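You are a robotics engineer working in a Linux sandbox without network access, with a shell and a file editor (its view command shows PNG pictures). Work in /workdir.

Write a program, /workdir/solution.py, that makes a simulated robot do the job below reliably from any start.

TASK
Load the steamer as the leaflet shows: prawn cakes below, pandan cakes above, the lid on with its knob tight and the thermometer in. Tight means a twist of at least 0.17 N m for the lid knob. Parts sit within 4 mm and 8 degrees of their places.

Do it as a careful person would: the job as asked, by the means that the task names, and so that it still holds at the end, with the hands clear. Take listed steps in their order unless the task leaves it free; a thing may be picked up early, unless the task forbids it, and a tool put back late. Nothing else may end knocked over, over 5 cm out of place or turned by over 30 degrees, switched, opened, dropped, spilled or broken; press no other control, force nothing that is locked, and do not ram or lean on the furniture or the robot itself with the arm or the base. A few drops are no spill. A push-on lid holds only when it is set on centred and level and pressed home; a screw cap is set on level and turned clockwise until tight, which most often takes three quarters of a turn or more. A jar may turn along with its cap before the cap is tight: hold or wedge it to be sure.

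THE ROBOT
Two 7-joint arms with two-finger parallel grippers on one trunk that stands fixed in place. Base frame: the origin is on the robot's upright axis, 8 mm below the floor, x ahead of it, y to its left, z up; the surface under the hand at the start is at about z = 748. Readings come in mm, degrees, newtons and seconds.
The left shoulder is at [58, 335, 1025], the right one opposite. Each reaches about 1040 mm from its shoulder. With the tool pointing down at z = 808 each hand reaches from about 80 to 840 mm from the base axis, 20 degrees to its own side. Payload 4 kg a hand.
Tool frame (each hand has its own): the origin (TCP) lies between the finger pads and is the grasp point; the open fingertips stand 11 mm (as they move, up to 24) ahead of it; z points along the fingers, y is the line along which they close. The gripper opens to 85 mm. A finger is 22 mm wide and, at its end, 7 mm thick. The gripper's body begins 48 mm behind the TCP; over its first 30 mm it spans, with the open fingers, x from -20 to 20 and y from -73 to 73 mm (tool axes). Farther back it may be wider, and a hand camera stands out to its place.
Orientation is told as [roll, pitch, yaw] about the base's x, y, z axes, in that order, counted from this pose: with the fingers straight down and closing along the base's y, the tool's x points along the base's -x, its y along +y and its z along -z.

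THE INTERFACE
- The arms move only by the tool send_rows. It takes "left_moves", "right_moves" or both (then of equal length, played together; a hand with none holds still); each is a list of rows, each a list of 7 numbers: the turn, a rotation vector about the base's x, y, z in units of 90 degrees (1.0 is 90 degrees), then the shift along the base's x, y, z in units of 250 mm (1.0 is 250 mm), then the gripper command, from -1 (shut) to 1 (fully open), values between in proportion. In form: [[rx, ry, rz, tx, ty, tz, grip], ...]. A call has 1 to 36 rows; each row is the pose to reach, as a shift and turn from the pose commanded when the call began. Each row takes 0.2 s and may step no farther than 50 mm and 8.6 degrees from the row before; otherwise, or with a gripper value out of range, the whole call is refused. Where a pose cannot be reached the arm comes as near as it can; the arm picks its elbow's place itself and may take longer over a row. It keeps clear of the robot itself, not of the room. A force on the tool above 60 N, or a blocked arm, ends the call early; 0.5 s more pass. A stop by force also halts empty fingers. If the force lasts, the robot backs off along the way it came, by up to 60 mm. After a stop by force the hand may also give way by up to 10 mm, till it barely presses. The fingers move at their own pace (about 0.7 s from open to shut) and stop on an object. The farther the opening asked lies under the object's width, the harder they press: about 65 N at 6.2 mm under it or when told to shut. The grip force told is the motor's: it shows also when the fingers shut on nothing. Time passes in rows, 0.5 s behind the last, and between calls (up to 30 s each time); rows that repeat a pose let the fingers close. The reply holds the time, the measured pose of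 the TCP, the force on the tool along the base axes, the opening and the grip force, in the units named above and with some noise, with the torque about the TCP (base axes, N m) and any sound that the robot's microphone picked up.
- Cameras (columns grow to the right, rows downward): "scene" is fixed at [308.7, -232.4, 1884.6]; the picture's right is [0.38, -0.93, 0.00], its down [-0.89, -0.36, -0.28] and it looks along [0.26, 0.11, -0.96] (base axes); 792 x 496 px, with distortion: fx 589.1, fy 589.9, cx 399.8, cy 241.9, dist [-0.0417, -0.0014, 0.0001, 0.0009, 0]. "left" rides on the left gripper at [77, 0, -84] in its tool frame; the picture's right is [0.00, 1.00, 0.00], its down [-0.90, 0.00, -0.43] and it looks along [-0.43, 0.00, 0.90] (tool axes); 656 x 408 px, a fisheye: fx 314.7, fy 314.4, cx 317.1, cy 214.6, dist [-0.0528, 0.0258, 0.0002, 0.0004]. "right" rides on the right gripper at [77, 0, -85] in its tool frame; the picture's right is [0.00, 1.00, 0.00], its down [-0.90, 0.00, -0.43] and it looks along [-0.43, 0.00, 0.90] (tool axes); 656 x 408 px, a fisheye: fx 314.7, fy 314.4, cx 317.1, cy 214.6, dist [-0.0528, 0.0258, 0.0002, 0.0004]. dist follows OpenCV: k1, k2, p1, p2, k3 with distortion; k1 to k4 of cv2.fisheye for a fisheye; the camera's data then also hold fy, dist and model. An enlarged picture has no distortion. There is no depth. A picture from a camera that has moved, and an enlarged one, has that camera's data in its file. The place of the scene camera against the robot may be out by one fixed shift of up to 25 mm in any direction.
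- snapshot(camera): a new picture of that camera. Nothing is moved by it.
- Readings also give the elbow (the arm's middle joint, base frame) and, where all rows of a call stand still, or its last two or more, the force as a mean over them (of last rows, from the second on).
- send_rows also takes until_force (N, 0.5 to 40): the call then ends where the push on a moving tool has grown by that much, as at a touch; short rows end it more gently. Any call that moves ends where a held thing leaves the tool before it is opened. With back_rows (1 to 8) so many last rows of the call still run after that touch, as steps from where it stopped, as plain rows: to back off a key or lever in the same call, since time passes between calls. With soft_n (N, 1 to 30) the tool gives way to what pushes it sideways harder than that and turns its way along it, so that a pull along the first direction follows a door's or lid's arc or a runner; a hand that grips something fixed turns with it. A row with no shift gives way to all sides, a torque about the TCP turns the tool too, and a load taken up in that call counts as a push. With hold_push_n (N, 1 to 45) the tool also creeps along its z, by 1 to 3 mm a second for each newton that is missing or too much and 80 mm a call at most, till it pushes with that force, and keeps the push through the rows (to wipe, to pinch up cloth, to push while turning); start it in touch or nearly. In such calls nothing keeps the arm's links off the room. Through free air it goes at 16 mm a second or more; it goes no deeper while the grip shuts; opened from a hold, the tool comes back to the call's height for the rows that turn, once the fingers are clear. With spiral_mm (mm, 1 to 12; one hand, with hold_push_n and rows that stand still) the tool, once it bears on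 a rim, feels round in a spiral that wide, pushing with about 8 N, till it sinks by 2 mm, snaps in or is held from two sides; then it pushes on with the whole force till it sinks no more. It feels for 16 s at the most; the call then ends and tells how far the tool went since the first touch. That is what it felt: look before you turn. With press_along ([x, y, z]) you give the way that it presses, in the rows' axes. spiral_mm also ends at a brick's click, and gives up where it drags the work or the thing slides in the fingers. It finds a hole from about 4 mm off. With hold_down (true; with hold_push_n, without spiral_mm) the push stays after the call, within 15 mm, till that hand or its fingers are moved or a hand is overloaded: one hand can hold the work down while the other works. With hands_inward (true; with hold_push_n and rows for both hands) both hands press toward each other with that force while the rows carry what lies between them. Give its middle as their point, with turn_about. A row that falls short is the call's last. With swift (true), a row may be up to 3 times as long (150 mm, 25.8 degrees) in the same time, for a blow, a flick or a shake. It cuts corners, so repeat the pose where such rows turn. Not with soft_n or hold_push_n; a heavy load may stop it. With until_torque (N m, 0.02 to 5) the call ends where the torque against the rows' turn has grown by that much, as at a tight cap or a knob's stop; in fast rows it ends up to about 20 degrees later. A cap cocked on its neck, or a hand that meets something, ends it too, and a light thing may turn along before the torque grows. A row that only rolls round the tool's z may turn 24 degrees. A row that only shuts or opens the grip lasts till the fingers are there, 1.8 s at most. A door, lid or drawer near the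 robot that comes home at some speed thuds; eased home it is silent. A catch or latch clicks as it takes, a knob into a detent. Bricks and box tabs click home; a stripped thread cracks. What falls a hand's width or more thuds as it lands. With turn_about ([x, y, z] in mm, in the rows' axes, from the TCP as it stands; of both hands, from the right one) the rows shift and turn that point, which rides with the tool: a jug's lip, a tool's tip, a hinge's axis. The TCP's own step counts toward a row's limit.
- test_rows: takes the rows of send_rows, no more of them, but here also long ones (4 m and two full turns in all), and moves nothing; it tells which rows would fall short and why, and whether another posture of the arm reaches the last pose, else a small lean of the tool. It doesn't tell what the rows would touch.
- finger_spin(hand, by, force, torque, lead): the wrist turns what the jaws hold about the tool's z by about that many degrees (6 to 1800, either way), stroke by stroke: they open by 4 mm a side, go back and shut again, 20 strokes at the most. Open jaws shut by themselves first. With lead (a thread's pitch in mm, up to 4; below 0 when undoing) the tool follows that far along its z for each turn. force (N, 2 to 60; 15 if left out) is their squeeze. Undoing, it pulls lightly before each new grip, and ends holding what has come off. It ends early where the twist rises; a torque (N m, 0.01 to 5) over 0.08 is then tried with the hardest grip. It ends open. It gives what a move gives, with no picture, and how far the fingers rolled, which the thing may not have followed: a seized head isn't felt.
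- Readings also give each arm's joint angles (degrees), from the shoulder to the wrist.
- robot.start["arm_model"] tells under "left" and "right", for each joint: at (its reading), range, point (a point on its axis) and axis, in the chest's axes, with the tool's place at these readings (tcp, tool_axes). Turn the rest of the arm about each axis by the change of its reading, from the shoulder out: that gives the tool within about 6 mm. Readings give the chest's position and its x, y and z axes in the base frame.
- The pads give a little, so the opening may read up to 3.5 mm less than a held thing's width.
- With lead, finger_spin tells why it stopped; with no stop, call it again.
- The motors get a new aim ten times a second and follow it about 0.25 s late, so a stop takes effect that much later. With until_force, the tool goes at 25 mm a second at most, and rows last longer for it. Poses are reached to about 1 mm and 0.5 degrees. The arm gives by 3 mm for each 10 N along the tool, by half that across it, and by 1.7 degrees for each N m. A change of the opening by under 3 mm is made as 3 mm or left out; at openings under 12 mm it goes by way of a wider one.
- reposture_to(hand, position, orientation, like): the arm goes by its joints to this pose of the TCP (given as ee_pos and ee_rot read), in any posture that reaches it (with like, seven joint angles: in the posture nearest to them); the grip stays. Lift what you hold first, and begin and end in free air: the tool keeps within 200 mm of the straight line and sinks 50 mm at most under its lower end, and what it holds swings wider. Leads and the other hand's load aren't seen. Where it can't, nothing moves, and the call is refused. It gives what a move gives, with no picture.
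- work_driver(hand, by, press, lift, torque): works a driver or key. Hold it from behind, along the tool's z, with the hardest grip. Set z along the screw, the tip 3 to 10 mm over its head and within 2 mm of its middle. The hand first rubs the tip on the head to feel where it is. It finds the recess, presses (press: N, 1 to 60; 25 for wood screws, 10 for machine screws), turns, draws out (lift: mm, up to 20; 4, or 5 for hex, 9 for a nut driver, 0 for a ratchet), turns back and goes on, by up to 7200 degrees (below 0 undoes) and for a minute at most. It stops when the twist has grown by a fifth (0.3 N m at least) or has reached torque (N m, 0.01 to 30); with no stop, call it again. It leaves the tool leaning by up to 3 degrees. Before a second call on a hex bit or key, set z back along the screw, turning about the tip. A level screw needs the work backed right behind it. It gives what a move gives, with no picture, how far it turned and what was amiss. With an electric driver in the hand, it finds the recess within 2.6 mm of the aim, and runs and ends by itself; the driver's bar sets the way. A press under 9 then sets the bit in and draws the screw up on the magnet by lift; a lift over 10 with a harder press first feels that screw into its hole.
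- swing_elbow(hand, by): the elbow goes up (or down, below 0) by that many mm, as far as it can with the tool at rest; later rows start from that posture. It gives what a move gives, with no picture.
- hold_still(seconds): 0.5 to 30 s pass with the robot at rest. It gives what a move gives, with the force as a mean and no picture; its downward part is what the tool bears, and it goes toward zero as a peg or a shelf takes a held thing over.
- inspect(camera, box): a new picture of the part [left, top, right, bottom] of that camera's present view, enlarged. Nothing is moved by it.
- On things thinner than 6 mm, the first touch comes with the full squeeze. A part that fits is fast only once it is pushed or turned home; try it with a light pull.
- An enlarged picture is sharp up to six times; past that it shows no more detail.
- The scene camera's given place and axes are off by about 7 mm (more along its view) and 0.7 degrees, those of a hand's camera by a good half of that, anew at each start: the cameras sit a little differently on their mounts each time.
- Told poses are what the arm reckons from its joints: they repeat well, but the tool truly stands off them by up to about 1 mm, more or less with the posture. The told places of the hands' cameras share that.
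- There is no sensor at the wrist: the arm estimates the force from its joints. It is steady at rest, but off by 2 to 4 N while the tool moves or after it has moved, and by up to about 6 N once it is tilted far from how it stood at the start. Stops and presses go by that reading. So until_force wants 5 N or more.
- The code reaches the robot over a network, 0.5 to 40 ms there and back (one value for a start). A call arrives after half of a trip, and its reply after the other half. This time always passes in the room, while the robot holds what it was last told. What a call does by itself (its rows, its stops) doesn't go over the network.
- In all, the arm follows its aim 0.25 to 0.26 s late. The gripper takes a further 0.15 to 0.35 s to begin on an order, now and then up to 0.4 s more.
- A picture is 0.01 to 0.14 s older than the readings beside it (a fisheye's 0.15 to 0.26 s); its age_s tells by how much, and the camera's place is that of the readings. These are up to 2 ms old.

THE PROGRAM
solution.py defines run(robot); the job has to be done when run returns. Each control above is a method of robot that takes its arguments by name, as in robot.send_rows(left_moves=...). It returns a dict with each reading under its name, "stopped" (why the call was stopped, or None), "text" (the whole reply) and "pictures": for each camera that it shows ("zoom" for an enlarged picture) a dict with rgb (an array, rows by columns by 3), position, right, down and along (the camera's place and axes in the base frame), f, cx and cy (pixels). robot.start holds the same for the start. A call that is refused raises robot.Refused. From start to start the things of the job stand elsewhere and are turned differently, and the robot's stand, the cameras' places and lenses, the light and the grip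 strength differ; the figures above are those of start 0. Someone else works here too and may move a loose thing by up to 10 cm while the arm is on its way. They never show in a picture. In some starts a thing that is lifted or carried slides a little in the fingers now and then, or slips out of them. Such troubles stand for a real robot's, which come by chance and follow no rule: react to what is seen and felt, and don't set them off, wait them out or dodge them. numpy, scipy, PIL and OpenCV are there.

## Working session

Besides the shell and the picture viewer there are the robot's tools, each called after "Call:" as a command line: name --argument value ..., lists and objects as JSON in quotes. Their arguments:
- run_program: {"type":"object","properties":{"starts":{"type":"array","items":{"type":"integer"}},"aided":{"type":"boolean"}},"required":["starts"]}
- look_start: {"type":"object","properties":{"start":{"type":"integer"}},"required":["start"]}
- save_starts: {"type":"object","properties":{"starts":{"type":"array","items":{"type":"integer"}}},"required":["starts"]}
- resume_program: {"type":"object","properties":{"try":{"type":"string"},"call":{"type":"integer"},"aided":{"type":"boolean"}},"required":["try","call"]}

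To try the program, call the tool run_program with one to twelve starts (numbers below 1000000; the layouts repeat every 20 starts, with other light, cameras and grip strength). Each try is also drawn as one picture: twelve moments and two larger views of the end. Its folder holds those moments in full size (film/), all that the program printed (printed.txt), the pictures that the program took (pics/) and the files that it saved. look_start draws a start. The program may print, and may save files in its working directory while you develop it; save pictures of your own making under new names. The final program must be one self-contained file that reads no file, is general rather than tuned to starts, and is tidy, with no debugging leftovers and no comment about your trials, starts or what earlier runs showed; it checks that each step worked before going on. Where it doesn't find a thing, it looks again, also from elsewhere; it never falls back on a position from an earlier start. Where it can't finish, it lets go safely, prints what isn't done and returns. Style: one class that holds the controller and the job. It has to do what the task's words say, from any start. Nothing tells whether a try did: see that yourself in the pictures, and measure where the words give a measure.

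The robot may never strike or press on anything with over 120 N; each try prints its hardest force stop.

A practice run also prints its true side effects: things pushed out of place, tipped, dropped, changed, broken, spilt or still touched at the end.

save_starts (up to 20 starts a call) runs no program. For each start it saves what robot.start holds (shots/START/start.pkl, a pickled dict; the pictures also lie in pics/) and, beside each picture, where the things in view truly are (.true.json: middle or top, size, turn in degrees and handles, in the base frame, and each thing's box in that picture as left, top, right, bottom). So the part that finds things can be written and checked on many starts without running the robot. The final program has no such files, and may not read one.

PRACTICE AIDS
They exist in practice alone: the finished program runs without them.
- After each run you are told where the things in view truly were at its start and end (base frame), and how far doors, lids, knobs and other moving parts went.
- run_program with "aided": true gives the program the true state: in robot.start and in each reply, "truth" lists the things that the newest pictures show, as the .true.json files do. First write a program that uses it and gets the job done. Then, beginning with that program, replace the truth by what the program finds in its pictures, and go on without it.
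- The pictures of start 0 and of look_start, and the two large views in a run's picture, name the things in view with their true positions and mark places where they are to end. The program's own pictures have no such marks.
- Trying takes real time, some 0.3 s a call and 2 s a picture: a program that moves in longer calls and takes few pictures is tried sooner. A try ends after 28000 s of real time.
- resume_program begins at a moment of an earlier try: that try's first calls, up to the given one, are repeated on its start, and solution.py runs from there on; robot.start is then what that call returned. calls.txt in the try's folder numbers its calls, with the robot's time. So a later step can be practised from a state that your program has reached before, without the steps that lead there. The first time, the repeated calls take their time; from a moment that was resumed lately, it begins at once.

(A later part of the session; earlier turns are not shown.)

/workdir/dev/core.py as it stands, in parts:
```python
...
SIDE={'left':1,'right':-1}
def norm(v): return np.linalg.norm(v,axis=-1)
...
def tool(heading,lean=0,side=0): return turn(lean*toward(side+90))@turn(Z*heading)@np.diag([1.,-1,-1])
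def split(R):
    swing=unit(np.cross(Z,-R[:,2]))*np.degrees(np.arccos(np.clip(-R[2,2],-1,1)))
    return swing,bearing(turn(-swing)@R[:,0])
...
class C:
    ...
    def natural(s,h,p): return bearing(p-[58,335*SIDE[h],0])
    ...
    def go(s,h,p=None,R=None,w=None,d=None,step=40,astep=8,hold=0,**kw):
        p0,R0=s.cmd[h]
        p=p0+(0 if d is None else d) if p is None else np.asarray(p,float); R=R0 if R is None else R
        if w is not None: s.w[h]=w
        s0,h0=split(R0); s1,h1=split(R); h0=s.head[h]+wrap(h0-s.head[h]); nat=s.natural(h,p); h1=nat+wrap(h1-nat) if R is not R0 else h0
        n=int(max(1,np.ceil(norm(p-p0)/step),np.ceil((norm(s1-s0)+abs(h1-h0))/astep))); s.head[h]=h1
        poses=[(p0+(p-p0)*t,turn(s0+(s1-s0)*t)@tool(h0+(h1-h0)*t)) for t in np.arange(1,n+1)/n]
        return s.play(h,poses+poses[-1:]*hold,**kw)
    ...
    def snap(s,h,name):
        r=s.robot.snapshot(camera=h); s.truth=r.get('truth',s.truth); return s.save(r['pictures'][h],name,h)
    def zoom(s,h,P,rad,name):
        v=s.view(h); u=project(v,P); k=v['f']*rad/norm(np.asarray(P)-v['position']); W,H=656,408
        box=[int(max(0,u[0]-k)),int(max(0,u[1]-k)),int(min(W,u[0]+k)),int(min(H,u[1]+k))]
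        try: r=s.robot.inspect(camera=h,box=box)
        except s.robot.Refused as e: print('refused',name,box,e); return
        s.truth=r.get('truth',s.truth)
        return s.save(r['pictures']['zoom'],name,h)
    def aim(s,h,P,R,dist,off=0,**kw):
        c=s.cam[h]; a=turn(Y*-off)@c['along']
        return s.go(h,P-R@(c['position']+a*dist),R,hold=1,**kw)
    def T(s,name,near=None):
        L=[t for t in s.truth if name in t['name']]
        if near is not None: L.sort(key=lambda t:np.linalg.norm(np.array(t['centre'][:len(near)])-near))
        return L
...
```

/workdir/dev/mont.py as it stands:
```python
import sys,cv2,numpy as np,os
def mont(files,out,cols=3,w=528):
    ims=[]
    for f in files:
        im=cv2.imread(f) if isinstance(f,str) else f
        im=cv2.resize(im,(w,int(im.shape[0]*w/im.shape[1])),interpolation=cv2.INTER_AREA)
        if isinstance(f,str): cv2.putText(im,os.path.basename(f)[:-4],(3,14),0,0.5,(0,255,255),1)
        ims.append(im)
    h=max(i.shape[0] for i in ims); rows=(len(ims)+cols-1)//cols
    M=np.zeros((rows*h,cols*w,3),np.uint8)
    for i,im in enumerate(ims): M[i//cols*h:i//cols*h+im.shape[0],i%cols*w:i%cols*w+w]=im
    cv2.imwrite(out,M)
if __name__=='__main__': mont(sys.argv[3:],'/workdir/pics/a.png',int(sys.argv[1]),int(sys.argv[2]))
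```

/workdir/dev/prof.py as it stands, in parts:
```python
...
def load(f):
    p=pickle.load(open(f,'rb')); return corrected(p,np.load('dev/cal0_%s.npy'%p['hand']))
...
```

View /workdir/pics/a.png

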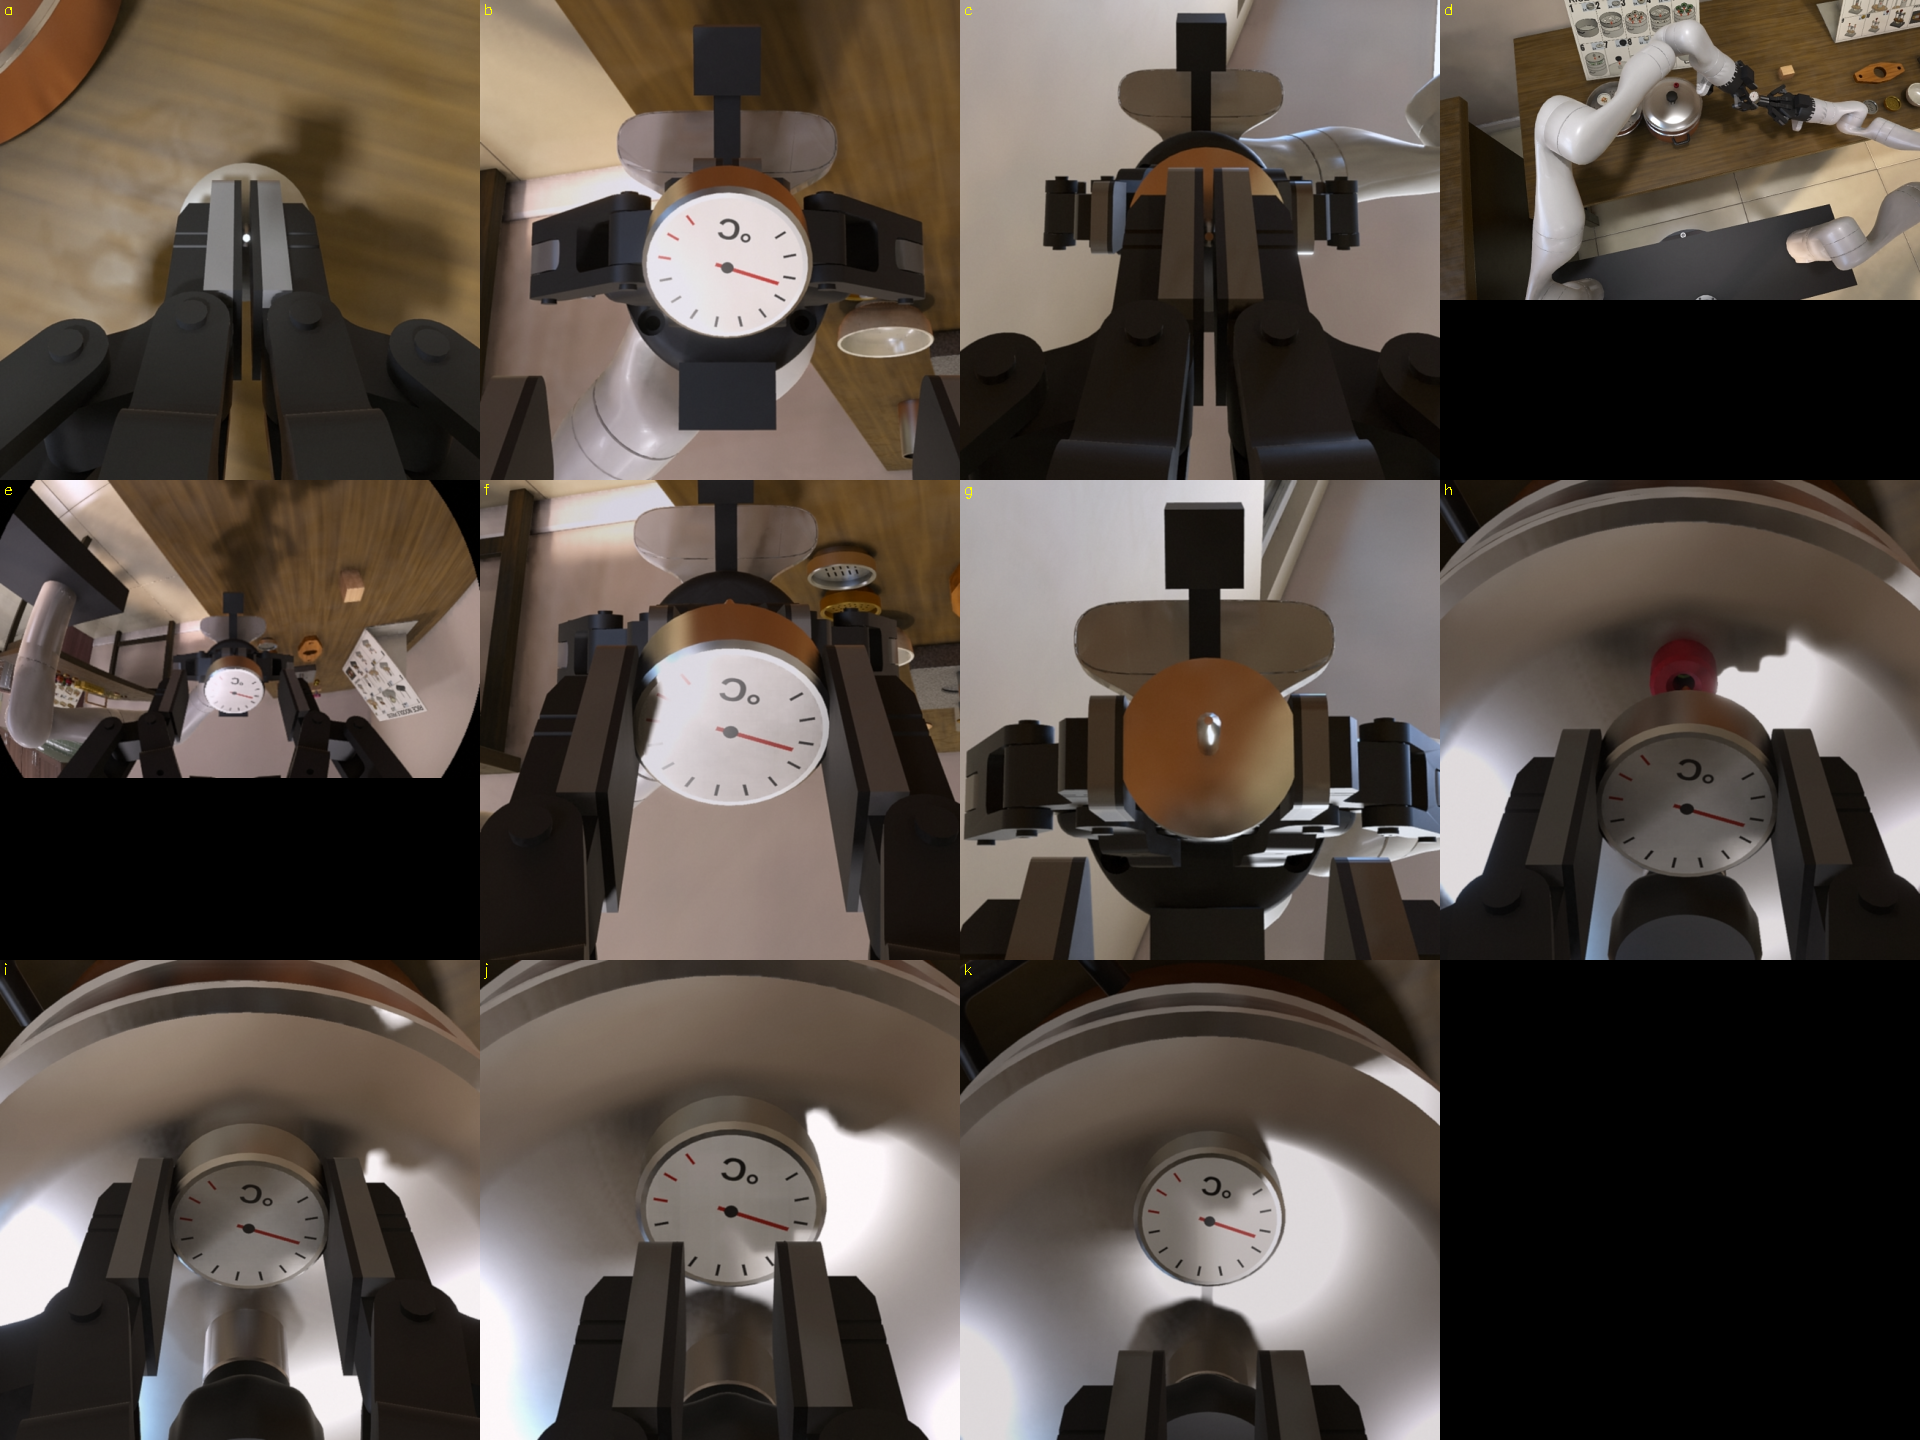

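```bash
cd /workdir && cat > dev/e8.py <<'E'
def run(robot):
    b=C(robot); T={}
    def note():
        for t in b.truth: T[(t['name'],*np.round(np.array(t['centre'][:2])/3))]=t
    def get(n,p): return sorted([t for t in T.values() if t['name']==n],key=lambda t:norm(np.array(t['centre'][:2])-p))
    note(); z0=[t for t in T.values()][0]['foot_top_z'][0]
    def over(h,x,y,H,name):
        P=np.array([x,y,740.]); a=b.natural(h,P); b.aim(h,P,tool(a,25,a+180),H); b.snap(h,name); note()
    def park(h): b.go(h,[420,400*SIDE[h],1050],tool(0))
    park('right')
    for h in SIDE:
        sg=SIDE[h]
        for i,(x,y) in enumerate([(430,380),(650,330),(460,80)] if sg>0 else [(450,-150),(720,-330),(680,-560),(430,-480)]): over(h,x,y,400,'sv_%s%d'%(h,i))
        t=get('steamer tier',[600,sg*300])[0]; c=np.array([*t['centre'][:2],z0+13]); a=b.natural(h,c)
        for i,(dh,lean,side,dist) in enumerate([(0,25,180,330),(75*sg,0,0,210),(0,25,90*sg,220),(-75*sg,42,180,230),(-75*sg,0,0,210)]):
            b.aim(h,c,tool(a+dh,lean,a+dh+side),dist); b.zoom(h,c,95,'cal_%s%d'%(h,i))
        things=[('steamer pot',0),('prawn rice cake',0),('pandan rice cake',0)] if sg>0 else [('steamer lid',0),('lid knob',0),('thermometer',0)]
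        for n,_ in things:
            t=get(n,[550,300])[0]; c=np.array(t['centre']); a=b.natural(h,c); k=n.split()[0 if 'cake' in n else -1][:5]
            big='steamer' in n
            b.go(h,d=Z*60)
            b.aim(h,c,tool(a,25,a+180),330 if big else 280); b.zoom(h,c,140 if big else 60,k+'0')
            if n in('lid knob','thermometer'): b.snap(h,k+'f')
            if norm(c[:2]-[58,335*sg])<640: b.go(h,c+Z*(130 if big else 90),tool(a),hold=1); b.zoom(h,c,110 if big else 50,k+'1')
            elif n=='thermometer': b.aim(h,c,tool(a,52,a+180),230); b.zoom(h,c,50,k+'1')
            if n=='thermometer': b.aim(h,c,tool(a,40,a-135),260); b.zoom(h,c,50,k+'2')
        b.go(h,d=Z*80); park(h)
    pickle.dump(list(T.values()),open('truth.pkl','wb'))
    for i in range(40): print('.'*70)
E
cat dev/core.py dev/e8.py > solution.py
```

```text
(no output)
```

Call:
run_program --starts '[100,101,102,103,104,105]' --aided true

```text
start 100: the program ran to its end; ended at 92 s after 71 calls; force stops 0; side effects: none; picture: runs/014_start100/film.png
truly, at the start (base frame, mm): steamer pot middle [639.0, -21.0, 786.0], turned -94.0 degrees; steamer tier middle [719.0, 184.0, 771.0], turned -94.0 degrees; prawn rice cake middle [496.0, 289.0, 761.0], turned -134.0 degrees; prawn rice cake middle [708.0, 337.0, 761.0], turned -176.0 degrees; prawn rice cake middle [522.0, 420.0, 761.0], turned -156.0 degrees; prawn rice cake middle [577.0, 265.0, 761.0], turned -107.0 degrees; prawn rice cake middle [611.0, 401.0, 761.0], turned 155.0 degrees; steamer tier middle [696.0, -263.0, 771.0], turned -105.0 degrees; pandan rice cake middle [461.0, 48.0, 761.0], turned 47.0 degrees; pandan rice cake middle [538.0, 166.0, 761.0], turned -63.0 degrees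; pandan rice cake middle [459.0, 141.0, 761.0], turned 2.0 degrees; pandan rice cake middle [453.0, -232.0, 761.0], turned -107.0 degrees; pandan rice cake middle [536.0, -274.0, 761.0], turned 101.0 degrees; steamer lid middle [522.0, -504.0, 774.0], turned 101.0 degrees; thermometer middle [773.0, -511.0, 764.0], turned -31.0 degrees; lid knob middle [748.0, -431.0, 760.0], turned 15.0 degrees
truly, at the end (base frame, mm): steamer pot middle [639.0, -21.0, 786.0], turned -94.0 degrees; steamer tier middle [719.0, 184.0, 771.0], turned -94.0 degrees; prawn rice cake middle [496.0, 289.0, 761.0], turned -134.0 degrees; prawn rice cake middle [708.0, 337.0, 761.0], turned -176.0 degrees; prawn rice cake middle [522.0, 420.0, 761.0], turned -156.0 degrees; prawn rice cake middle [577.0, 265.0, 761.0], turned -107.0 degrees; prawn rice cake middle [611.0, 401.0, 761.0], turned 155.0 degrees; steamer tier middle [696.0, -263.0, 771.0], turned -105.0 degrees; pandan rice cake middle [461.0, 48.0, 761.0], turned 47.0 degrees; pandan rice cake middle [538.0, 166.0, 761.0], turned -63.0 degrees; pandan rice cake middle [459.0, 141.0, 761.0], turned 2.0 degrees; pandan rice cake middle [453.0, -232.0, 761.0], turned -107.0 degrees; pandan rice cake middle [536.0, -274.0, 761.0], turned 101.0 degrees; steamer lid middle [522.0, -504.0, 774.0], turned 101.0 degrees; thermometer middle [773.0, -511.0, 764.0], turned -31.0 degrees; lid knob middle [748.0, -431.0, 760.0], turned 15.0 degrees
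..............
......................................................................
......................................................................
......................................................................
......................................................................
......................................................................
......................................................................
......................................................................
......................................................................
......................................................................
......................................................................
......................................................................
......................................................................
......................................................................
......................................................................
......................................................................
......................................................................
......................................................................
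......................................................................
......................................................................
......................................................................
......................................................................
......................................................................
......................................................................
......................................................................
......................................................................
......................................................................
......................................................................
......................................................................
......................................................................
......................................................................
......................................................................
......................................................................
......................................................................
......................................................................
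......................................................................

start 101: the program ran to its end; ended at 92 s after 71 calls; force stops 0; side effects: none; picture: runs/014_start101/film.png
truly, at the start (base frame, mm): steamer pot middle [549.0, -92.0, 773.0], turned -89.0 degrees; steamer tier middle [674.0, 254.0, 758.0], turned 50.0 degrees; prawn rice cake middle [484.0, 353.0, 748.0], turned -116.0 degrees; prawn rice cake middle [392.0, 282.0, 748.0], turned -96.0 degrees; prawn rice cake middle [490.0, 262.0, 748.0], turned 2.0 degrees; prawn rice cake middle [392.0, 137.0, 748.0], turned -18.0 degrees; prawn rice cake middle [437.0, 47.0, 748.0], turned -89.0 degrees; steamer tier middle [625.0, -300.0, 758.0], turned -90.0 degrees; pandan rice cake middle [606.0, 52.0, 748.0], turned 8.0 degrees; pandan rice cake middle [491.0, 129.0, 748.0], turned 152.0 degrees; pandan rice cake middle [399.0, 402.0, 748.0], turned -51.0 degrees; pandan rice cake middle [463.0, -315.0, 748.0], turned 131.0 degrees; pandan rice cake middle [375.0, -288.0, 748.0], turned 145.0 degrees; steamer lid middle [468.0, -559.0, 761.0], turned 179.0 degrees; thermometer middle [649.0, -642.0, 752.0], turned -175.0 degrees; lid knob middle [741.0, -448.0, 747.0], turned -52.0 degrees
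truly, at the end (base frame, mm): steamer pot middle [549.0, -92.0, 773.0], turned -89.0 degrees; steamer tier middle [674.0, 254.0, 758.0], turned 50.0 degrees; prawn rice cake middle [484.0, 353.0, 748.0], turned -116.0 degrees; prawn rice cake middle [392.0, 282.0, 748.0], turned -96.0 degrees; prawn rice cake middle [490.0, 262.0, 748.0], turned 2.0 degrees; prawn rice cake middle [392.0, 137.0, 748.0], turned -18.0 degrees; prawn rice cake middle [437.0, 47.0, 748.0], turned -89.0 degrees; steamer tier middle [625.0, -300.0, 758.0], turned -90.0 degrees; pandan rice cake middle [606.0, 52.0, 748.0], turned 8.0 degrees; pandan rice cake middle [491.0, 129.0, 748.0], turned 152.0 degrees; pandan rice cake middle [399.0, 402.0, 748.0], turned -51.0 degrees; pandan rice cake middle [463.0, -315.0, 748.0], turned 131.0 degrees; pandan rice cake middle [375.0, -288.0, 748.0], turned 145.0 degrees; steamer lid middle [468.0, -559.0, 761.0], turned 179.0 degrees; thermometer middle [649.0, -642.0, 752.0], turned -175.0 degrees; lid knob middle [741.0, -448.0, 747.0], turned -52.0 degrees
..............
......................................................................
......................................................................
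......................................................................
......................................................................
......................................................................
......................................................................
......................................................................
......................................................................
......................................................................
......................................................................
......................................................................
......................................................................
......................................................................
......................................................................
......................................................................
......................................................................
......................................................................
......................................................................
......................................................................
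......................................................................
......................................................................
......................................................................
......................................................................
......................................................................
......................................................................
......................................................................
......................................................................
......................................................................
......................................................................
......................................................................
......................................................................
......................................................................
......................................................................
......................................................................
......................................................................

start 102: the program ran to its end; ended at 95 s after 75 calls; force stops 0; side effects: none; picture: runs/014_start102/film.png
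truly, at the start (base frame, mm): steamer pot middle [514.0, -71.0, 770.0], turned -88.0 degrees; steamer tier middle [611.0, 151.0, 755.0], turned -92.0 degrees; prawn rice cake middle [368.0, 314.0, 745.0], turned -99.0 degrees; prawn rice cake middle [459.0, 124.0, 745.0], turned 18.0 degrees; prawn rice cake middle [356.0, 230.0, 745.0], turned -112.0 degrees; prawn rice cake middle [473.0, 367.0, 745.0], turned 57.0 degrees; prawn rice cake middle [569.0, 360.0, 745.0], turned 87.0 degrees; steamer tier middle [644.0, -328.0, 755.0], turned -88.0 degrees; pandan rice cake middle [369.0, 74.0, 745.0], turned 21.0 degrees; pandan rice cake middle [453.0, 222.0, 745.0], turned -45.0 degrees; pandan rice cake middle [347.0, 391.0, 745.0], turned -62.0 degrees; pandan rice cake middle [432.0, -267.0, 745.0], turned 175.0 degrees; pandan rice cake middle [343.0, -233.0, 745.0], turned -25.0 degrees; steamer lid middle [455.0, -437.0, 758.0], turned -88.0 degrees; thermometer middle [724.0, -460.0, 742.0], turned 102.0 degrees; lid knob middle [580.0, -576.0, 744.0], turned 25.0 degrees
truly, at the end (base frame, mm): steamer pot middle [514.0, -71.0, 770.0], turned -88.0 degrees; steamer tier middle [611.0, 151.0, 755.0], turned -92.0 degrees; prawn rice cake middle [368.0, 314.0, 745.0], turned -99.0 degrees; prawn rice cake middle [459.0, 124.0, 745.0], turned 18.0 degrees; prawn rice cake middle [356.0, 230.0, 745.0], turned -112.0 degrees; prawn rice cake middle [473.0, 367.0, 745.0], turned 57.0 degrees; prawn rice cake middle [569.0, 360.0, 745.0], turned 87.0 degrees; steamer tier middle [644.0, -328.0, 755.0], turned -88.0 degrees; pandan rice cake middle [369.0, 74.0, 745.0], turned 21.0 degrees; pandan rice cake middle [453.0, 222.0, 745.0], turned -45.0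 degrees; pandan rice cake middle [347.0, 391.0, 745.0], turned -62.0 degrees; pandan rice cake middle [432.0, -267.0, 745.0], turned 175.0 degrees; pandan rice cake middle [343.0, -233.0, 745.0], turned -25.0 degrees; steamer lid middle [455.0, -437.0, 758.0], turned -88.0 degrees; thermometer middle [724.0, -460.0, 742.0], turned 102.0 degrees; lid knob middle [580.0, -576.0, 744.0], turned 25.0 degrees
..............
......................................................................
......................................................................
......................................................................
......................................................................
......................................................................
......................................................................
......................................................................
......................................................................
......................................................................
......................................................................
......................................................................
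......................................................................
......................................................................
......................................................................
......................................................................
......................................................................
......................................................................
......................................................................
......................................................................
......................................................................
......................................................................
......................................................................
......................................................................
......................................................................
......................................................................
......................................................................
......................................................................
......................................................................
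......................................................................
......................................................................
......................................................................
......................................................................
......................................................................
......................................................................
......................................................................

start 103: the program ran to its end; ended at 93 s after 73 calls; force stops 0; side effects: none; picture: runs/014_start103/film.png
truly, at the start (base frame, mm): steamer pot middle [469.0, -3.0, 775.0], turned -87.0 degrees; steamer tier middle [538.0, 226.0, 760.0], turned -90.0 degrees; prawn rice cake middle [514.0, 403.0, 750.0], turned 6.0 degrees; prawn rice cake middle [380.0, 198.0, 750.0], turned 169.0 degrees; prawn rice cake middle [376.0, 477.0, 750.0], turned -29.0 degrees; prawn rice cake middle [341.0, 374.0, 750.0], turned 132.0 degrees; prawn rice cake middle [589.0, 377.0, 750.0], turned 4.0 degrees; steamer tier middle [538.0, -240.0, 760.0], turned -92.0 degrees; pandan rice cake middle [432.0, 383.0, 750.0], turned 56.0 degrees; pandan rice cake middle [291.0, 151.0, 750.0], turned 0.0 degrees; pandan rice cake middle [357.0, 279.0, 750.0], turned -161.0 degrees; pandan rice cake middle [336.0, -176.0, 750.0], turned 165.0 degrees; pandan rice cake middle [389.0, -251.0, 750.0], turned 0.0 degrees; steamer lid middle [380.0, -391.0, 763.0], turned -92.0 degrees; thermometer middle [402.0, -566.0, 754.0], turned 78.0 degrees; lid knob middle [713.0, -335.0, 749.0], turned -74.0 degrees
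truly, at the end (base frame, mm): steamer pot middle [469.0, -3.0, 775.0], turned -87.0 degrees; steamer tier middle [538.0, 226.0, 760.0], turned -90.0 degrees; prawn rice cake middle [514.0, 403.0, 750.0], turned 6.0 degrees; prawn rice cake middle [380.0, 198.0, 750.0], turned 169.0 degrees; prawn rice cake middle [376.0, 477.0, 750.0], turned -29.0 degrees; prawn rice cake middle [341.0, 374.0, 750.0], turned 132.0 degrees; prawn rice cake middle [589.0, 377.0, 750.0], turned 4.0 degrees; steamer tier middle [538.0, -240.0, 760.0], turned -92.0 degrees; pandan rice cake middle [432.0, 383.0, 750.0], turned 56.0 degrees; pandan rice cake middle [291.0, 151.0, 750.0], turned 0.0 degrees; pandan rice cake middle [357.0, 279.0, 750.0], turned -161.0 degrees; pandan rice cake middle [336.0, -176.0, 750.0], turned 165.0 degrees; pandan rice cake middle [389.0, -251.0, 750.0], turned 0.0 degrees; steamer lid middle [380.0, -391.0, 763.0], turned -92.0 degrees; thermometer middle [402.0, -566.0, 754.0], turned 78.0 degrees; lid knob middle [713.0, -335.0, 749.0], turned -74.0 degrees
..............
......................................................................
......................................................................
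......................................................................
......................................................................
......................................................................
......................................................................
......................................................................
......................................................................
......................................................................
......................................................................
......................................................................
......................................................................
......................................................................
......................................................................
......................................................................
......................................................................
......................................................................
......................................................................
......................................................................
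......................................................................
......................................................................
......................................................................
......................................................................
......................................................................
......................................................................
......................................................................
......................................................................
......................................................................
......................................................................
......................................................................
......................................................................
......................................................................
......................................................................
......................................................................
......................................................................

start 104: the program ran to its end; ended at 95 s after 75 calls; force stops 0; side effects: none; picture: runs/014_start104/film.png
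truly, at the start (base frame, mm): steamer pot middle [565.0, -29.0, 774.0], turned -85.0 degrees; steamer tier middle [619.0, 203.0, 759.0], turned -89.0 degrees; prawn rice cake middle [545.0, 348.0, 749.0], turned 143.0 degrees; prawn rice cake middle [389.0, 277.0, 749.0], turned 83.0 degrees; prawn rice cake middle [431.0, 384.0, 749.0], turned 76.0 degrees; prawn rice cake middle [462.0, 304.0, 749.0], turned -83.0 degrees; prawn rice cake middle [662.0, 376.0, 749.0], turned 111.0 degrees; steamer tier middle [626.0, -254.0, 759.0], turned -87.0 degrees; pandan rice cake middle [392.0, 143.0, 749.0], turned -56.0 degrees; pandan rice cake middle [379.0, 11.0, 749.0], turned 103.0 degrees; pandan rice cake middle [460.0, 223.0, 749.0], turned -88.0 degrees; pandan rice cake middle [384.0, -138.0, 749.0], turned 106.0 degrees; pandan rice cake middle [405.0, -233.0, 749.0], turned -103.0 degrees; steamer lid middle [485.0, -501.0, 762.0], turned 176.0 degrees; thermometer middle [489.0, -258.0, 747.0], turned 73.0 degrees; lid knob middle [643.0, -396.0, 748.0], turned -69.0 degrees
truly, at the end (base frame, mm): steamer pot middle [565.0, -29.0, 774.0], turned -85.0 degrees; steamer tier middle [619.0, 203.0, 759.0], turned -89.0 degrees; prawn rice cake middle [545.0, 348.0, 749.0], turned 143.0 degrees; prawn rice cake middle [389.0, 277.0, 749.0], turned 83.0 degrees; prawn rice cake middle [431.0, 384.0, 749.0], turned 76.0 degrees; prawn rice cake middle [462.0, 304.0, 749.0], turned -83.0 degrees; prawn rice cake middle [662.0, 376.0, 749.0], turned 111.0 degrees; steamer tier middle [626.0, -254.0, 759.0], turned -87.0 degrees; pandan rice cake middle [392.0, 143.0, 749.0], turned -56.0 degrees; pandan rice cake middle [379.0, 11.0, 749.0], turned 103.0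 degrees; pandan rice cake middle [460.0, 223.0, 749.0], turned -88.0 degrees; pandan rice cake middle [384.0, -138.0, 749.0], turned 106.0 degrees; pandan rice cake middle [405.0, -233.0, 749.0], turned -103.0 degrees; steamer lid middle [485.0, -501.0, 762.0], turned 176.0 degrees; thermometer middle [489.0, -258.0, 747.0], turned 73.0 degrees; lid knob middle [643.0, -396.0, 748.0], turned -69.0 degrees
..............
......................................................................
......................................................................
......................................................................
......................................................................
......................................................................
......................................................................
......................................................................
......................................................................
......................................................................
......................................................................
......................................................................
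......................................................................
......................................................................
......................................................................
......................................................................
......................................................................
......................................................................
......................................................................
......................................................................
......................................................................
......................................................................
......................................................................
......................................................................
......................................................................
......................................................................
......................................................................
......................................................................
......................................................................
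......................................................................
......................................................................
......................................................................
......................................................................
......................................................................
......................................................................
......................................................................

start 105: the program ran to its end; ended at 97 s after 73 calls; force stops 0; side effects: none; picture: runs/014_start105/film.png
truly, at the start (base frame, mm): steamer pot middle [575.0, 46.0, 775.0], turned -88.0 degrees; steamer tier middle [714.0, 267.0, 760.0], turned -86.0 degrees; prawn rice cake middle [411.0, 470.0, 750.0], turned -32.0 degrees; prawn rice cake middle [514.0, 413.0, 750.0], turned -75.0 degrees; prawn rice cake middle [616.0, 522.0, 750.0], turned 107.0 degrees; prawn rice cake middle [551.0, 326.0, 750.0], turned -121.0 degrees; prawn rice cake middle [588.0, 427.0, 750.0], turned -98.0 degrees; steamer tier middle [697.0, -199.0, 760.0], turned -83.0 degrees; pandan rice cake middle [543.0, 209.0, 750.0], turned 38.0 degrees; pandan rice cake middle [525.0, 511.0, 750.0], turned -62.0 degrees; pandan rice cake middle [448.0, 314.0, 750.0], turned 26.0 degrees; pandan rice cake middle [395.0, -107.0, 750.0], turned -111.0 degrees; pandan rice cake middle [517.0, -121.0, 750.0], turned -130.0 degrees; steamer lid middle [520.0, -346.0, 763.0], turned -86.0 degrees; thermometer middle [475.0, -213.0, 753.0], turned -115.0 degrees; lid knob middle [894.0, -292.0, 748.0], turned 56.0 degrees
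truly, at the end (base frame, mm): steamer pot middle [575.0, 46.0, 775.0], turned -88.0 degrees; steamer tier middle [714.0, 267.0, 760.0], turned -86.0 degrees; prawn rice cake middle [411.0, 470.0, 750.0], turned -32.0 degrees; prawn rice cake middle [514.0, 413.0, 750.0], turned -75.0 degrees; prawn rice cake middle [616.0, 522.0, 750.0], turned 107.0 degrees; prawn rice cake middle [551.0, 326.0, 750.0], turned -121.0 degrees; prawn rice cake middle [588.0, 427.0, 750.0], turned -98.0 degrees; steamer tier middle [697.0, -199.0, 760.0], turned -83.0 degrees; pandan rice cake middle [543.0, 209.0, 750.0], turned 38.0 degrees; pandan rice cake middle [525.0, 511.0, 750.0], turned -62.0 degrees; pandan rice cake middle [448.0, 314.0, 750.0], turned 26.0 degrees; pandan rice cake middle [395.0, -107.0, 750.0], turned -111.0 degrees; pandan rice cake middle [517.0, -121.0, 750.0], turned -130.0 degrees; steamer lid middle [520.0, -346.0, 763.0], turned -86.0 degrees; thermometer middle [475.0, -213.0, 753.0], turned -115.0 degrees; lid knob middle [894.0, -292.0, 748.0], turned 56.0 degrees
..............
......................................................................
......................................................................
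......................................................................
......................................................................
......................................................................
......................................................................
......................................................................
......................................................................
......................................................................
......................................................................
......................................................................
......................................................................
......................................................................
......................................................................
......................................................................
......................................................................
......................................................................
......................................................................
......................................................................
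......................................................................
......................................................................
......................................................................
......................................................................
......................................................................
......................................................................
......................................................................
......................................................................
......................................................................
......................................................................
......................................................................
......................................................................
......................................................................
......................................................................
......................................................................
......................................................................
```

```bash
cd /workdir; ls runs | tail -8; df -h . | tail -1
```

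```text
012_start4
013_start4
014_start100
014_start101
014_start102
014_start103
014_start104
014_start105
/dev/vda        252G  2.1G   80G   3% /
```

```bash
cd /workdir && sed -i "s/    for i in range(40): print('.'\*70)//; s/    b=C(robot); T={}/    import sys; sys.stdout=open('log.txt','w',1); b=C(robot); T={}/" dev/e8.py && cat dev/core.py dev/e8.py > solution.py; grep -h -i -E 'reach|stopp|refus' runs/014*/printed.txt | cut -c1-250 | head; tail -n 41 runs/014_start100/printed.txt | head -1 | cut -c1-50
```

```text
  38  29.2 l  [686.6 303.3 860.4] err [ 20.9 -16.3   6. ] 4.7 F [1.3, -0.9, -1.0] M [0.17, 0.29, -0.21] o 85.0 0.1 j [-34  65 -45  63  -1  63  89] stopped in row 13 (left hand): the arm was blocked (hand on something outside); the commanded pose is n
  36  28.8 l  [619.9 202.4 863.2] err [  4.5 -14.5  11.7] 10.5 F [-0.4, -1.7, -2.2] M [0.24, 0.48, 0.01] o 85.3 0.0 j [-34  67 -63  74  19  60  70] stopped in row 12 (left hand): the arm was blocked (upper arm on something outside); the commanded pos
 120  92.0 r  [ 420.2 -399.7 1050.4] err [0.2 0.3 
```

Call:
save_starts --starts '[200,201,202,203,204,205,206,207,208,209,210,211,212,213,214,215,216,217,218,219]'

```text
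shots/200: start.pkl, pics/000_scene.true.json, pics/000_right.true.json, pics/000_left.true.json
shots/201: start.pkl, pics/000_scene.true.json, pics/000_right.true.json, pics/000_left.true.json
shots/202: start.pkl, pics/000_scene.true.json, pics/000_right.true.json, pics/000_left.true.json
shots/203: start.pkl, pics/000_scene.true.json, pics/000_right.true.json, pics/000_left.true.json
shots/204: start.pkl, pics/000_scene.true.json, pics/000_right.true.json, pics/000_left.true.json
shots/205: start.pkl, pics/000_scene.true.json, pics/000_right.true.json, pics/000_left.true.json
shots/206: start.pkl, pics/000_scene.true.json, pics/000_right.true.json, pics/000_left.true.json
shots/207: start.pkl, pics/000_scene.true.json, pics/000_right.true.json, pics/000_left.true.json
shots/208: start.pkl, pics/000_scene.true.json, pics/000_right.true.json, pics/000_left.true.json
shots/209: start.pkl, pics/000_scene.true.json, pics/000_right.true.json, pics/000_left.true.json
shots/210: start.pkl, pics/000_scene.true.json, pics/000_right.true.json, pics/000_left.true.json
shots/211: start.pkl, pics/000_scene.true.json, pics/000_right.true.json, pics/000_left.true.json
shots/212: start.pkl, pics/000_scene.true.json, pics/000_right.true.json, pics/000_left.true.json
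shots/213: start.pkl, pics/000_scene.true.json, pics/000_right.true.json, pics/000_left.true.json
shots/214: start.pkl, pics/000_scene.true.json, pics/000_right.true.json, pics/000_left.true.json
shots/215: start.pkl, pics/000_scene.true.json, pics/000_right.true.json, pics/000_left.true.json
shots/216: start.pkl, pics/000_scene.true.json, pics/000_right.true.json, pics/000_left.true.json
shots/217: start.pkl, pics/000_scene.true.json, pics/000_right.true.json, pics/000_left.true.json
shots/218: start.pkl, pics/000_scene.true.json, pics/000_right.true.json, pics/000_left.true.json
shots/219: start.pkl, pics/000_scene.true.json, pics/000_right.true.json, pics/000_left.true.json
```

Call:
save_starts --starts '[220,221,222,223,224,225,226,227,228,229,230,231,232,233,234,235,236,237,238,239]'

```text
shots/220: start.pkl, pics/000_scene.true.json, pics/000_right.true.json, pics/000_left.true.json
shots/221: start.pkl, pics/000_scene.true.json, pics/000_right.true.json, pics/000_left.true.json
shots/222: start.pkl, pics/000_scene.true.json, pics/000_right.true.json, pics/000_left.true.json
shots/223: start.pkl, pics/000_scene.true.json, pics/000_right.true.json, pics/000_left.true.json
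shots/224: start.pkl, pics/000_scene.true.json, pics/000_right.true.json, pics/000_left.true.json
shots/225: start.pkl, pics/000_scene.true.json, pics/000_right.true.json, pics/000_left.true.json
shots/226: start.pkl, pics/000_scene.true.json, pics/000_right.true.json, pics/000_left.true.json
shots/227: start.pkl, pics/000_scene.true.json, pics/000_right.true.json, pics/000_left.true.json
shots/228: start.pkl, pics/000_scene.true.json, pics/000_right.true.json, pics/000_left.true.json
shots/229: start.pkl, pics/000_scene.true.json, pics/000_right.true.json, pics/000_left.true.json
shots/230: start.pkl, pics/000_scene.true.json, pics/000_right.true.json, pics/000_left.true.json
shots/231: start.pkl, pics/000_scene.true.json, pics/000_right.true.json, pics/000_left.true.json
shots/232: start.pkl, pics/000_scene.true.json, pics/000_right.true.json, pics/000_left.true.json
shots/233: start.pkl, pics/000_scene.true.json, pics/000_right.true.json, pics/000_left.true.json
shots/234: start.pkl, pics/000_scene.true.json, pics/000_right.true.json, pics/000_left.true.json
shots/235: start.pkl, pics/000_scene.true.json, pics/000_right.true.json, pics/000_left.true.json
shots/236: start.pkl, pics/000_scene.true.json, pics/000_right.true.json, pics/000_left.true.json
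shots/237: start.pkl, pics/000_scene.true.json, pics/000_right.true.json, pics/000_left.true.json
shots/238: start.pkl, pics/000_scene.true.json, pics/000_right.true.json, pics/000_left.true.json
shots/239: start.pkl, pics/000_scene.true.json, pics/000_right.true.json, pics/000_left.true.json
```

Call:
save_starts --starts '[240,241,242,243,244,245,246,247,248,249,250,251,252,253,254,255,256,257,258,259]'

```text
shots/240: start.pkl, pics/000_scene.true.json, pics/000_right.true.json, pics/000_left.true.json
shots/241: start.pkl, pics/000_scene.true.json, pics/000_right.true.json, pics/000_left.true.json
shots/242: start.pkl, pics/000_scene.true.json, pics/000_right.true.json, pics/000_left.true.json
shots/243: start.pkl, pics/000_scene.true.json, pics/000_right.true.json, pics/000_left.true.json
shots/244: start.pkl, pics/000_scene.true.json, pics/000_right.true.json, pics/000_left.true.json
shots/245: start.pkl, pics/000_scene.true.json, pics/000_right.true.json, pics/000_left.true.json
shots/246: start.pkl, pics/000_scene.true.json, pics/000_right.true.json, pics/000_left.true.json
shots/247: start.pkl, pics/000_scene.true.json, pics/000_right.true.json, pics/000_left.true.json
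shots/248: start.pkl, pics/000_scene.true.json, pics/000_right.true.json, pics/000_left.true.json
shots/249: start.pkl, pics/000_scene.true.json, pics/000_right.true.json, pics/000_left.true.json
shots/250: start.pkl, pics/000_scene.true.json, pics/000_right.true.json, pics/000_left.true.json
shots/251: start.pkl, pics/000_scene.true.json, pics/000_right.true.json, pics/000_left.true.json
shots/252: start.pkl, pics/000_scene.true.json, pics/000_right.true.json, pics/000_left.true.json
shots/253: start.pkl, pics/000_scene.true.json, pics/000_right.true.json, pics/000_left.true.json
shots/254: start.pkl, pics/000_scene.true.json, pics/000_right.true.json, pics/000_left.true.json
shots/255: start.pkl, pics/000_scene.true.json, pics/000_right.true.json, pics/000_left.true.json
shots/256: start.pkl, pics/000_scene.true.json, pics/000_right.true.json, pics/000_left.true.json
shots/257: start.pkl, pics/000_scene.true.json, pics/000_right.true.json, pics/000_left.true.json
shots/258: start.pkl, pics/000_scene.true.json, pics/000_right.true.json, pics/000_left.true.json
shots/259: start.pkl, pics/000_scene.true.json, pics/000_right.true.json, pics/000_left.true.json
```

```bash
cd /workdir && python3 - <<'E'
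import json
for l in range(20):
  o=[]
  for s in (l,200+l,220+l,240+l):
    T={}
    for c in('scene','left','right'):
        try: L=json.load(open(f'shots/{s}/pics/000_{c}.true.json'))['things']
        except Exception as e: continue
        for t in L: T[(t['name'],tuple(t['centre']))]=t
    for t in T.values():
        if t['tilt'] or t['name']=='thermometer': o.append('%d:%s(%d,%d y%d t%d)'%(s,t['name'][-4:],*t['centre'][:2],t['yaw'],t['tilt']))
  print(l,*o)
E
```

```text
0 0:eter(791,-480 y-79 t180) 200:eter(766,-531 y8 t62) 220:eter(762,-526 y-13 t62) 240:eter(779,-519 y-36 t90)
1 1:eter(652,-676 y143 t180) 201:eter(649,-643 y-173 t90) 221:eter(633,-625 y-57 t62) 241:eter(620,-661 y21 t90)
2 2:eter(724,-459 y102 t62) 202:eter(664,-450 y33 t180) 222:eter(655,-450 y42 t180) 242:eter(656,-445 y46 t180)
3 3:eter(365,-572 y39 t180) 203:eter(418,-580 y104 t62) 223:eter(393,-575 y86 t90) 243:eter(400,-558 y-95 t90)
4 4:eter(496,-205 y-65 t180) 204:eter(478,-257 y1 t62) 224:eter(486,-233 y-17 t90) 244:eter(483,-239 y-20 t90)
5 5:eter(475,-214 y-115 t90) 205:eter(450,-216 y1 t62) 225:eter(458,-204 y-93 t62) 245:eter(504,-224 y-158 t180)
6 6:eter(692,-412 y-12 t90) 206:eter(699,-413 y-14 t90) 226:eter(699,-414 y-15 t90) 246:eter(697,-431 y78 t62)
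7 7:eter(687,-421 y-177 t180) 207:eter(656,-397 y-143 t90) 227:eter(673,-411 y171 t180) 247:eter(649,-387 y-121 t62)
8 8:eter(624,-499 y150 t90) 208:eter(601,-509 y71 t180) 228:eter(632,-504 y151 t90) 248:eter(633,-504 y144 t90)
9 9:eter(862,-385 y-23 t90) 209:eter(865,-399 y-28 t90) 229:eter(874,-360 y-71 t180) 249:eter(867,-401 y-35 t90)
10 10:eter(767,-341 y-43 t90) 210:eter(774,-335 y-31 t90) 230:eter(755,-350 y-18 t62) 250:eter(772,-335 y-36 t90)
11 11:eter(778,-275 y-53 t180) 211:eter(790,-321 y172 t90) 231:eter(771,-321 y-12 t90) 251:eter(779,-270 y-43 t180)
12 12:eter(799,-486 y-133 t90) 212:eter(840,-514 y179 t180) 232:eter(787,-474 y-45 t62) 252:eter(838,-508 y179 t180)
13 13:eter(834,-376 y-62 t62) 213:eter(883,-375 y-129 t180) 233:eter(852,-405 y67 t62) 253:eter(845,-387 y-86 t90)
14 14:eter(503,-186 y153 t62) 214:eter(501,-191 y104 t62) 234:eter(487,-181 y61 t90) 254:eter(483,-186 y92 t62)
15 15:eter(872,-392 y-64 t62) 215:eter(892,-411 y-149 t90) 235:eter(880,-410 y-155 t90) 255:eter(889,-407 y-153 t90)
16 16:eter(844,-365 y177 t62) 216:eter(822,-412 y110 t180) 236:eter(842,-362 y178 t62) 256:eter(836,-376 y153 t90)
17 17:eter(669,-547 y73 t90) 217:eter(678,-547 y74 t90) 237:eter(690,-558 y92 t62) 257:eter(690,-556 y92 t62)
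18 18:eter(486,-644 y-61 t62) 218:eter(467,-642 y-68 t62) 238:eter(481,-652 y-91 t90) 258:eter(529,-642 y-131 t180)
19 19:eter(599,-664 y-95 t62) 219:eter(617,-674 y-113 t90) 239:eter(617,-673 y-113 t90) 259:eter(613,-675 y-113 t90)
```

```bash
cd /workdir && grep -l blocked runs/014*/printed.txt; for f in $(grep -l blocked runs/014*/printed.txt); do grep -B3 -A1 blocked $f | cut -c1-330; done; python3 dev/mont.py 3 656 runs/014_start10{0,1,2,3,4,5}/sv_left0.png runs/014_start10{0,3,5}/sv_left1.png
```

```text
runs/014_start101/printed.txt
runs/014_start102/printed.txt
  20  18.7 l  [643.2 259.6 968.8] err [ 0.2  1.1 -0.3] 0.1 F [0.2, -1.4, -1.4] M [0.2, 0.13, -0.05] o 85.0 0.0 j [  0  26 -10  93   8  36  -6]  
  24  22.1 l  [678.4 267.  853.4] err [-0.4  0.4  0.1] 0.2 F [0.5, -1.3, 0.3] M [0.1, 0.07, -0.05] o 85.0 0.0 j [ 10  52   8  61  -7  68 -69]  
  33  25.4 l  [697.4 300.6 851.3] err [-0.5  0.7 -0.2] 0.1 F [1.3, -0.8, 0.4] M [0.19, 0.33, -0.17] o 85.0 0.1 j [-16  62 -20  48  -7  77  15]  
  38  29.2 l  [686.6 303.3 860.4] err [ 20.9 -16.3   6. ] 4.7 F [1.3, -0.9, -1.0] M [0.17, 0.29, -0.21] o 85.0 0.1 j [-34  65 -45  63  -1  63  89] stopped in row 13 (left hand): the arm was blocked (hand on something outside); the commanded pose is now the measured one ['the left wrist leant on something, up to 57 N', 'hardest p
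  41  31.4 l  [676.  241.  853.3] err [-0.1  0.3 -0. ] 0.3 F [-0.4, -0.8, 0.2] M [0.08, -0.03, -0.04] o 85.0 0.0 j [ -2  54 -23  60  20  69  63]  ['hardest press of base, trunk or arm so far: 56 N', 'stops so far: 1']
  20  18.4 l  [582.  162.  965.6] err [ 0.3  0.5 -0.5] 0.1 F [-1.9, -0.7, 0.5] M [0.23, -0.06, -0.07] o 85.3 0.0 j [ -4  25 -30 101  24  35 -20]  
  23  21.8 l  [617.9 162.3 850.6] err [-0.2 -0.3  0.4] 0.1 F [0.7, -0.9, 3.3] M [0.28, 0.15, 0.01] o 85.3 0.0 j [ 12  48  -9  72   8  62 -78]  
  31  25.1 l  [643.7 191.6 847.9] err [ 0.3  0.  -0.5] 0.2 F [0.6, -0.2, -0.2] M [0.14, 0.35, 0.02] o 85.3 0.0 j [-14  60 -38  61   9  70   7]  
  36  28.8 l  [619.9 202.4 863.2] err [  4.5 -14.5  11.7] 10.5 F [-0.4, -1.7, -2.2] M [0.24, 0.48, 0.01] o 85.3 0.0 j [-34  67 -63  74  19  60  70] stopped in row 12 (left hand): the arm was blocked (upper arm on something outside); the commanded pose is now the measured one ['the left upper arm leant on something, up to 83 N', 
  39  31.0 l  [610.6 136.9 850.7] err [-0.  -0.5  0.5] 0.2 F [1.0, -0.7, 1.2] M [0.25, 0.18, -0.14] o 85.3 0.1 j [ -1  55 -43  70  37  68  50]  ['hardest press of base, trunk or arm so far: 79 N', 'stops so far: 1']
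```

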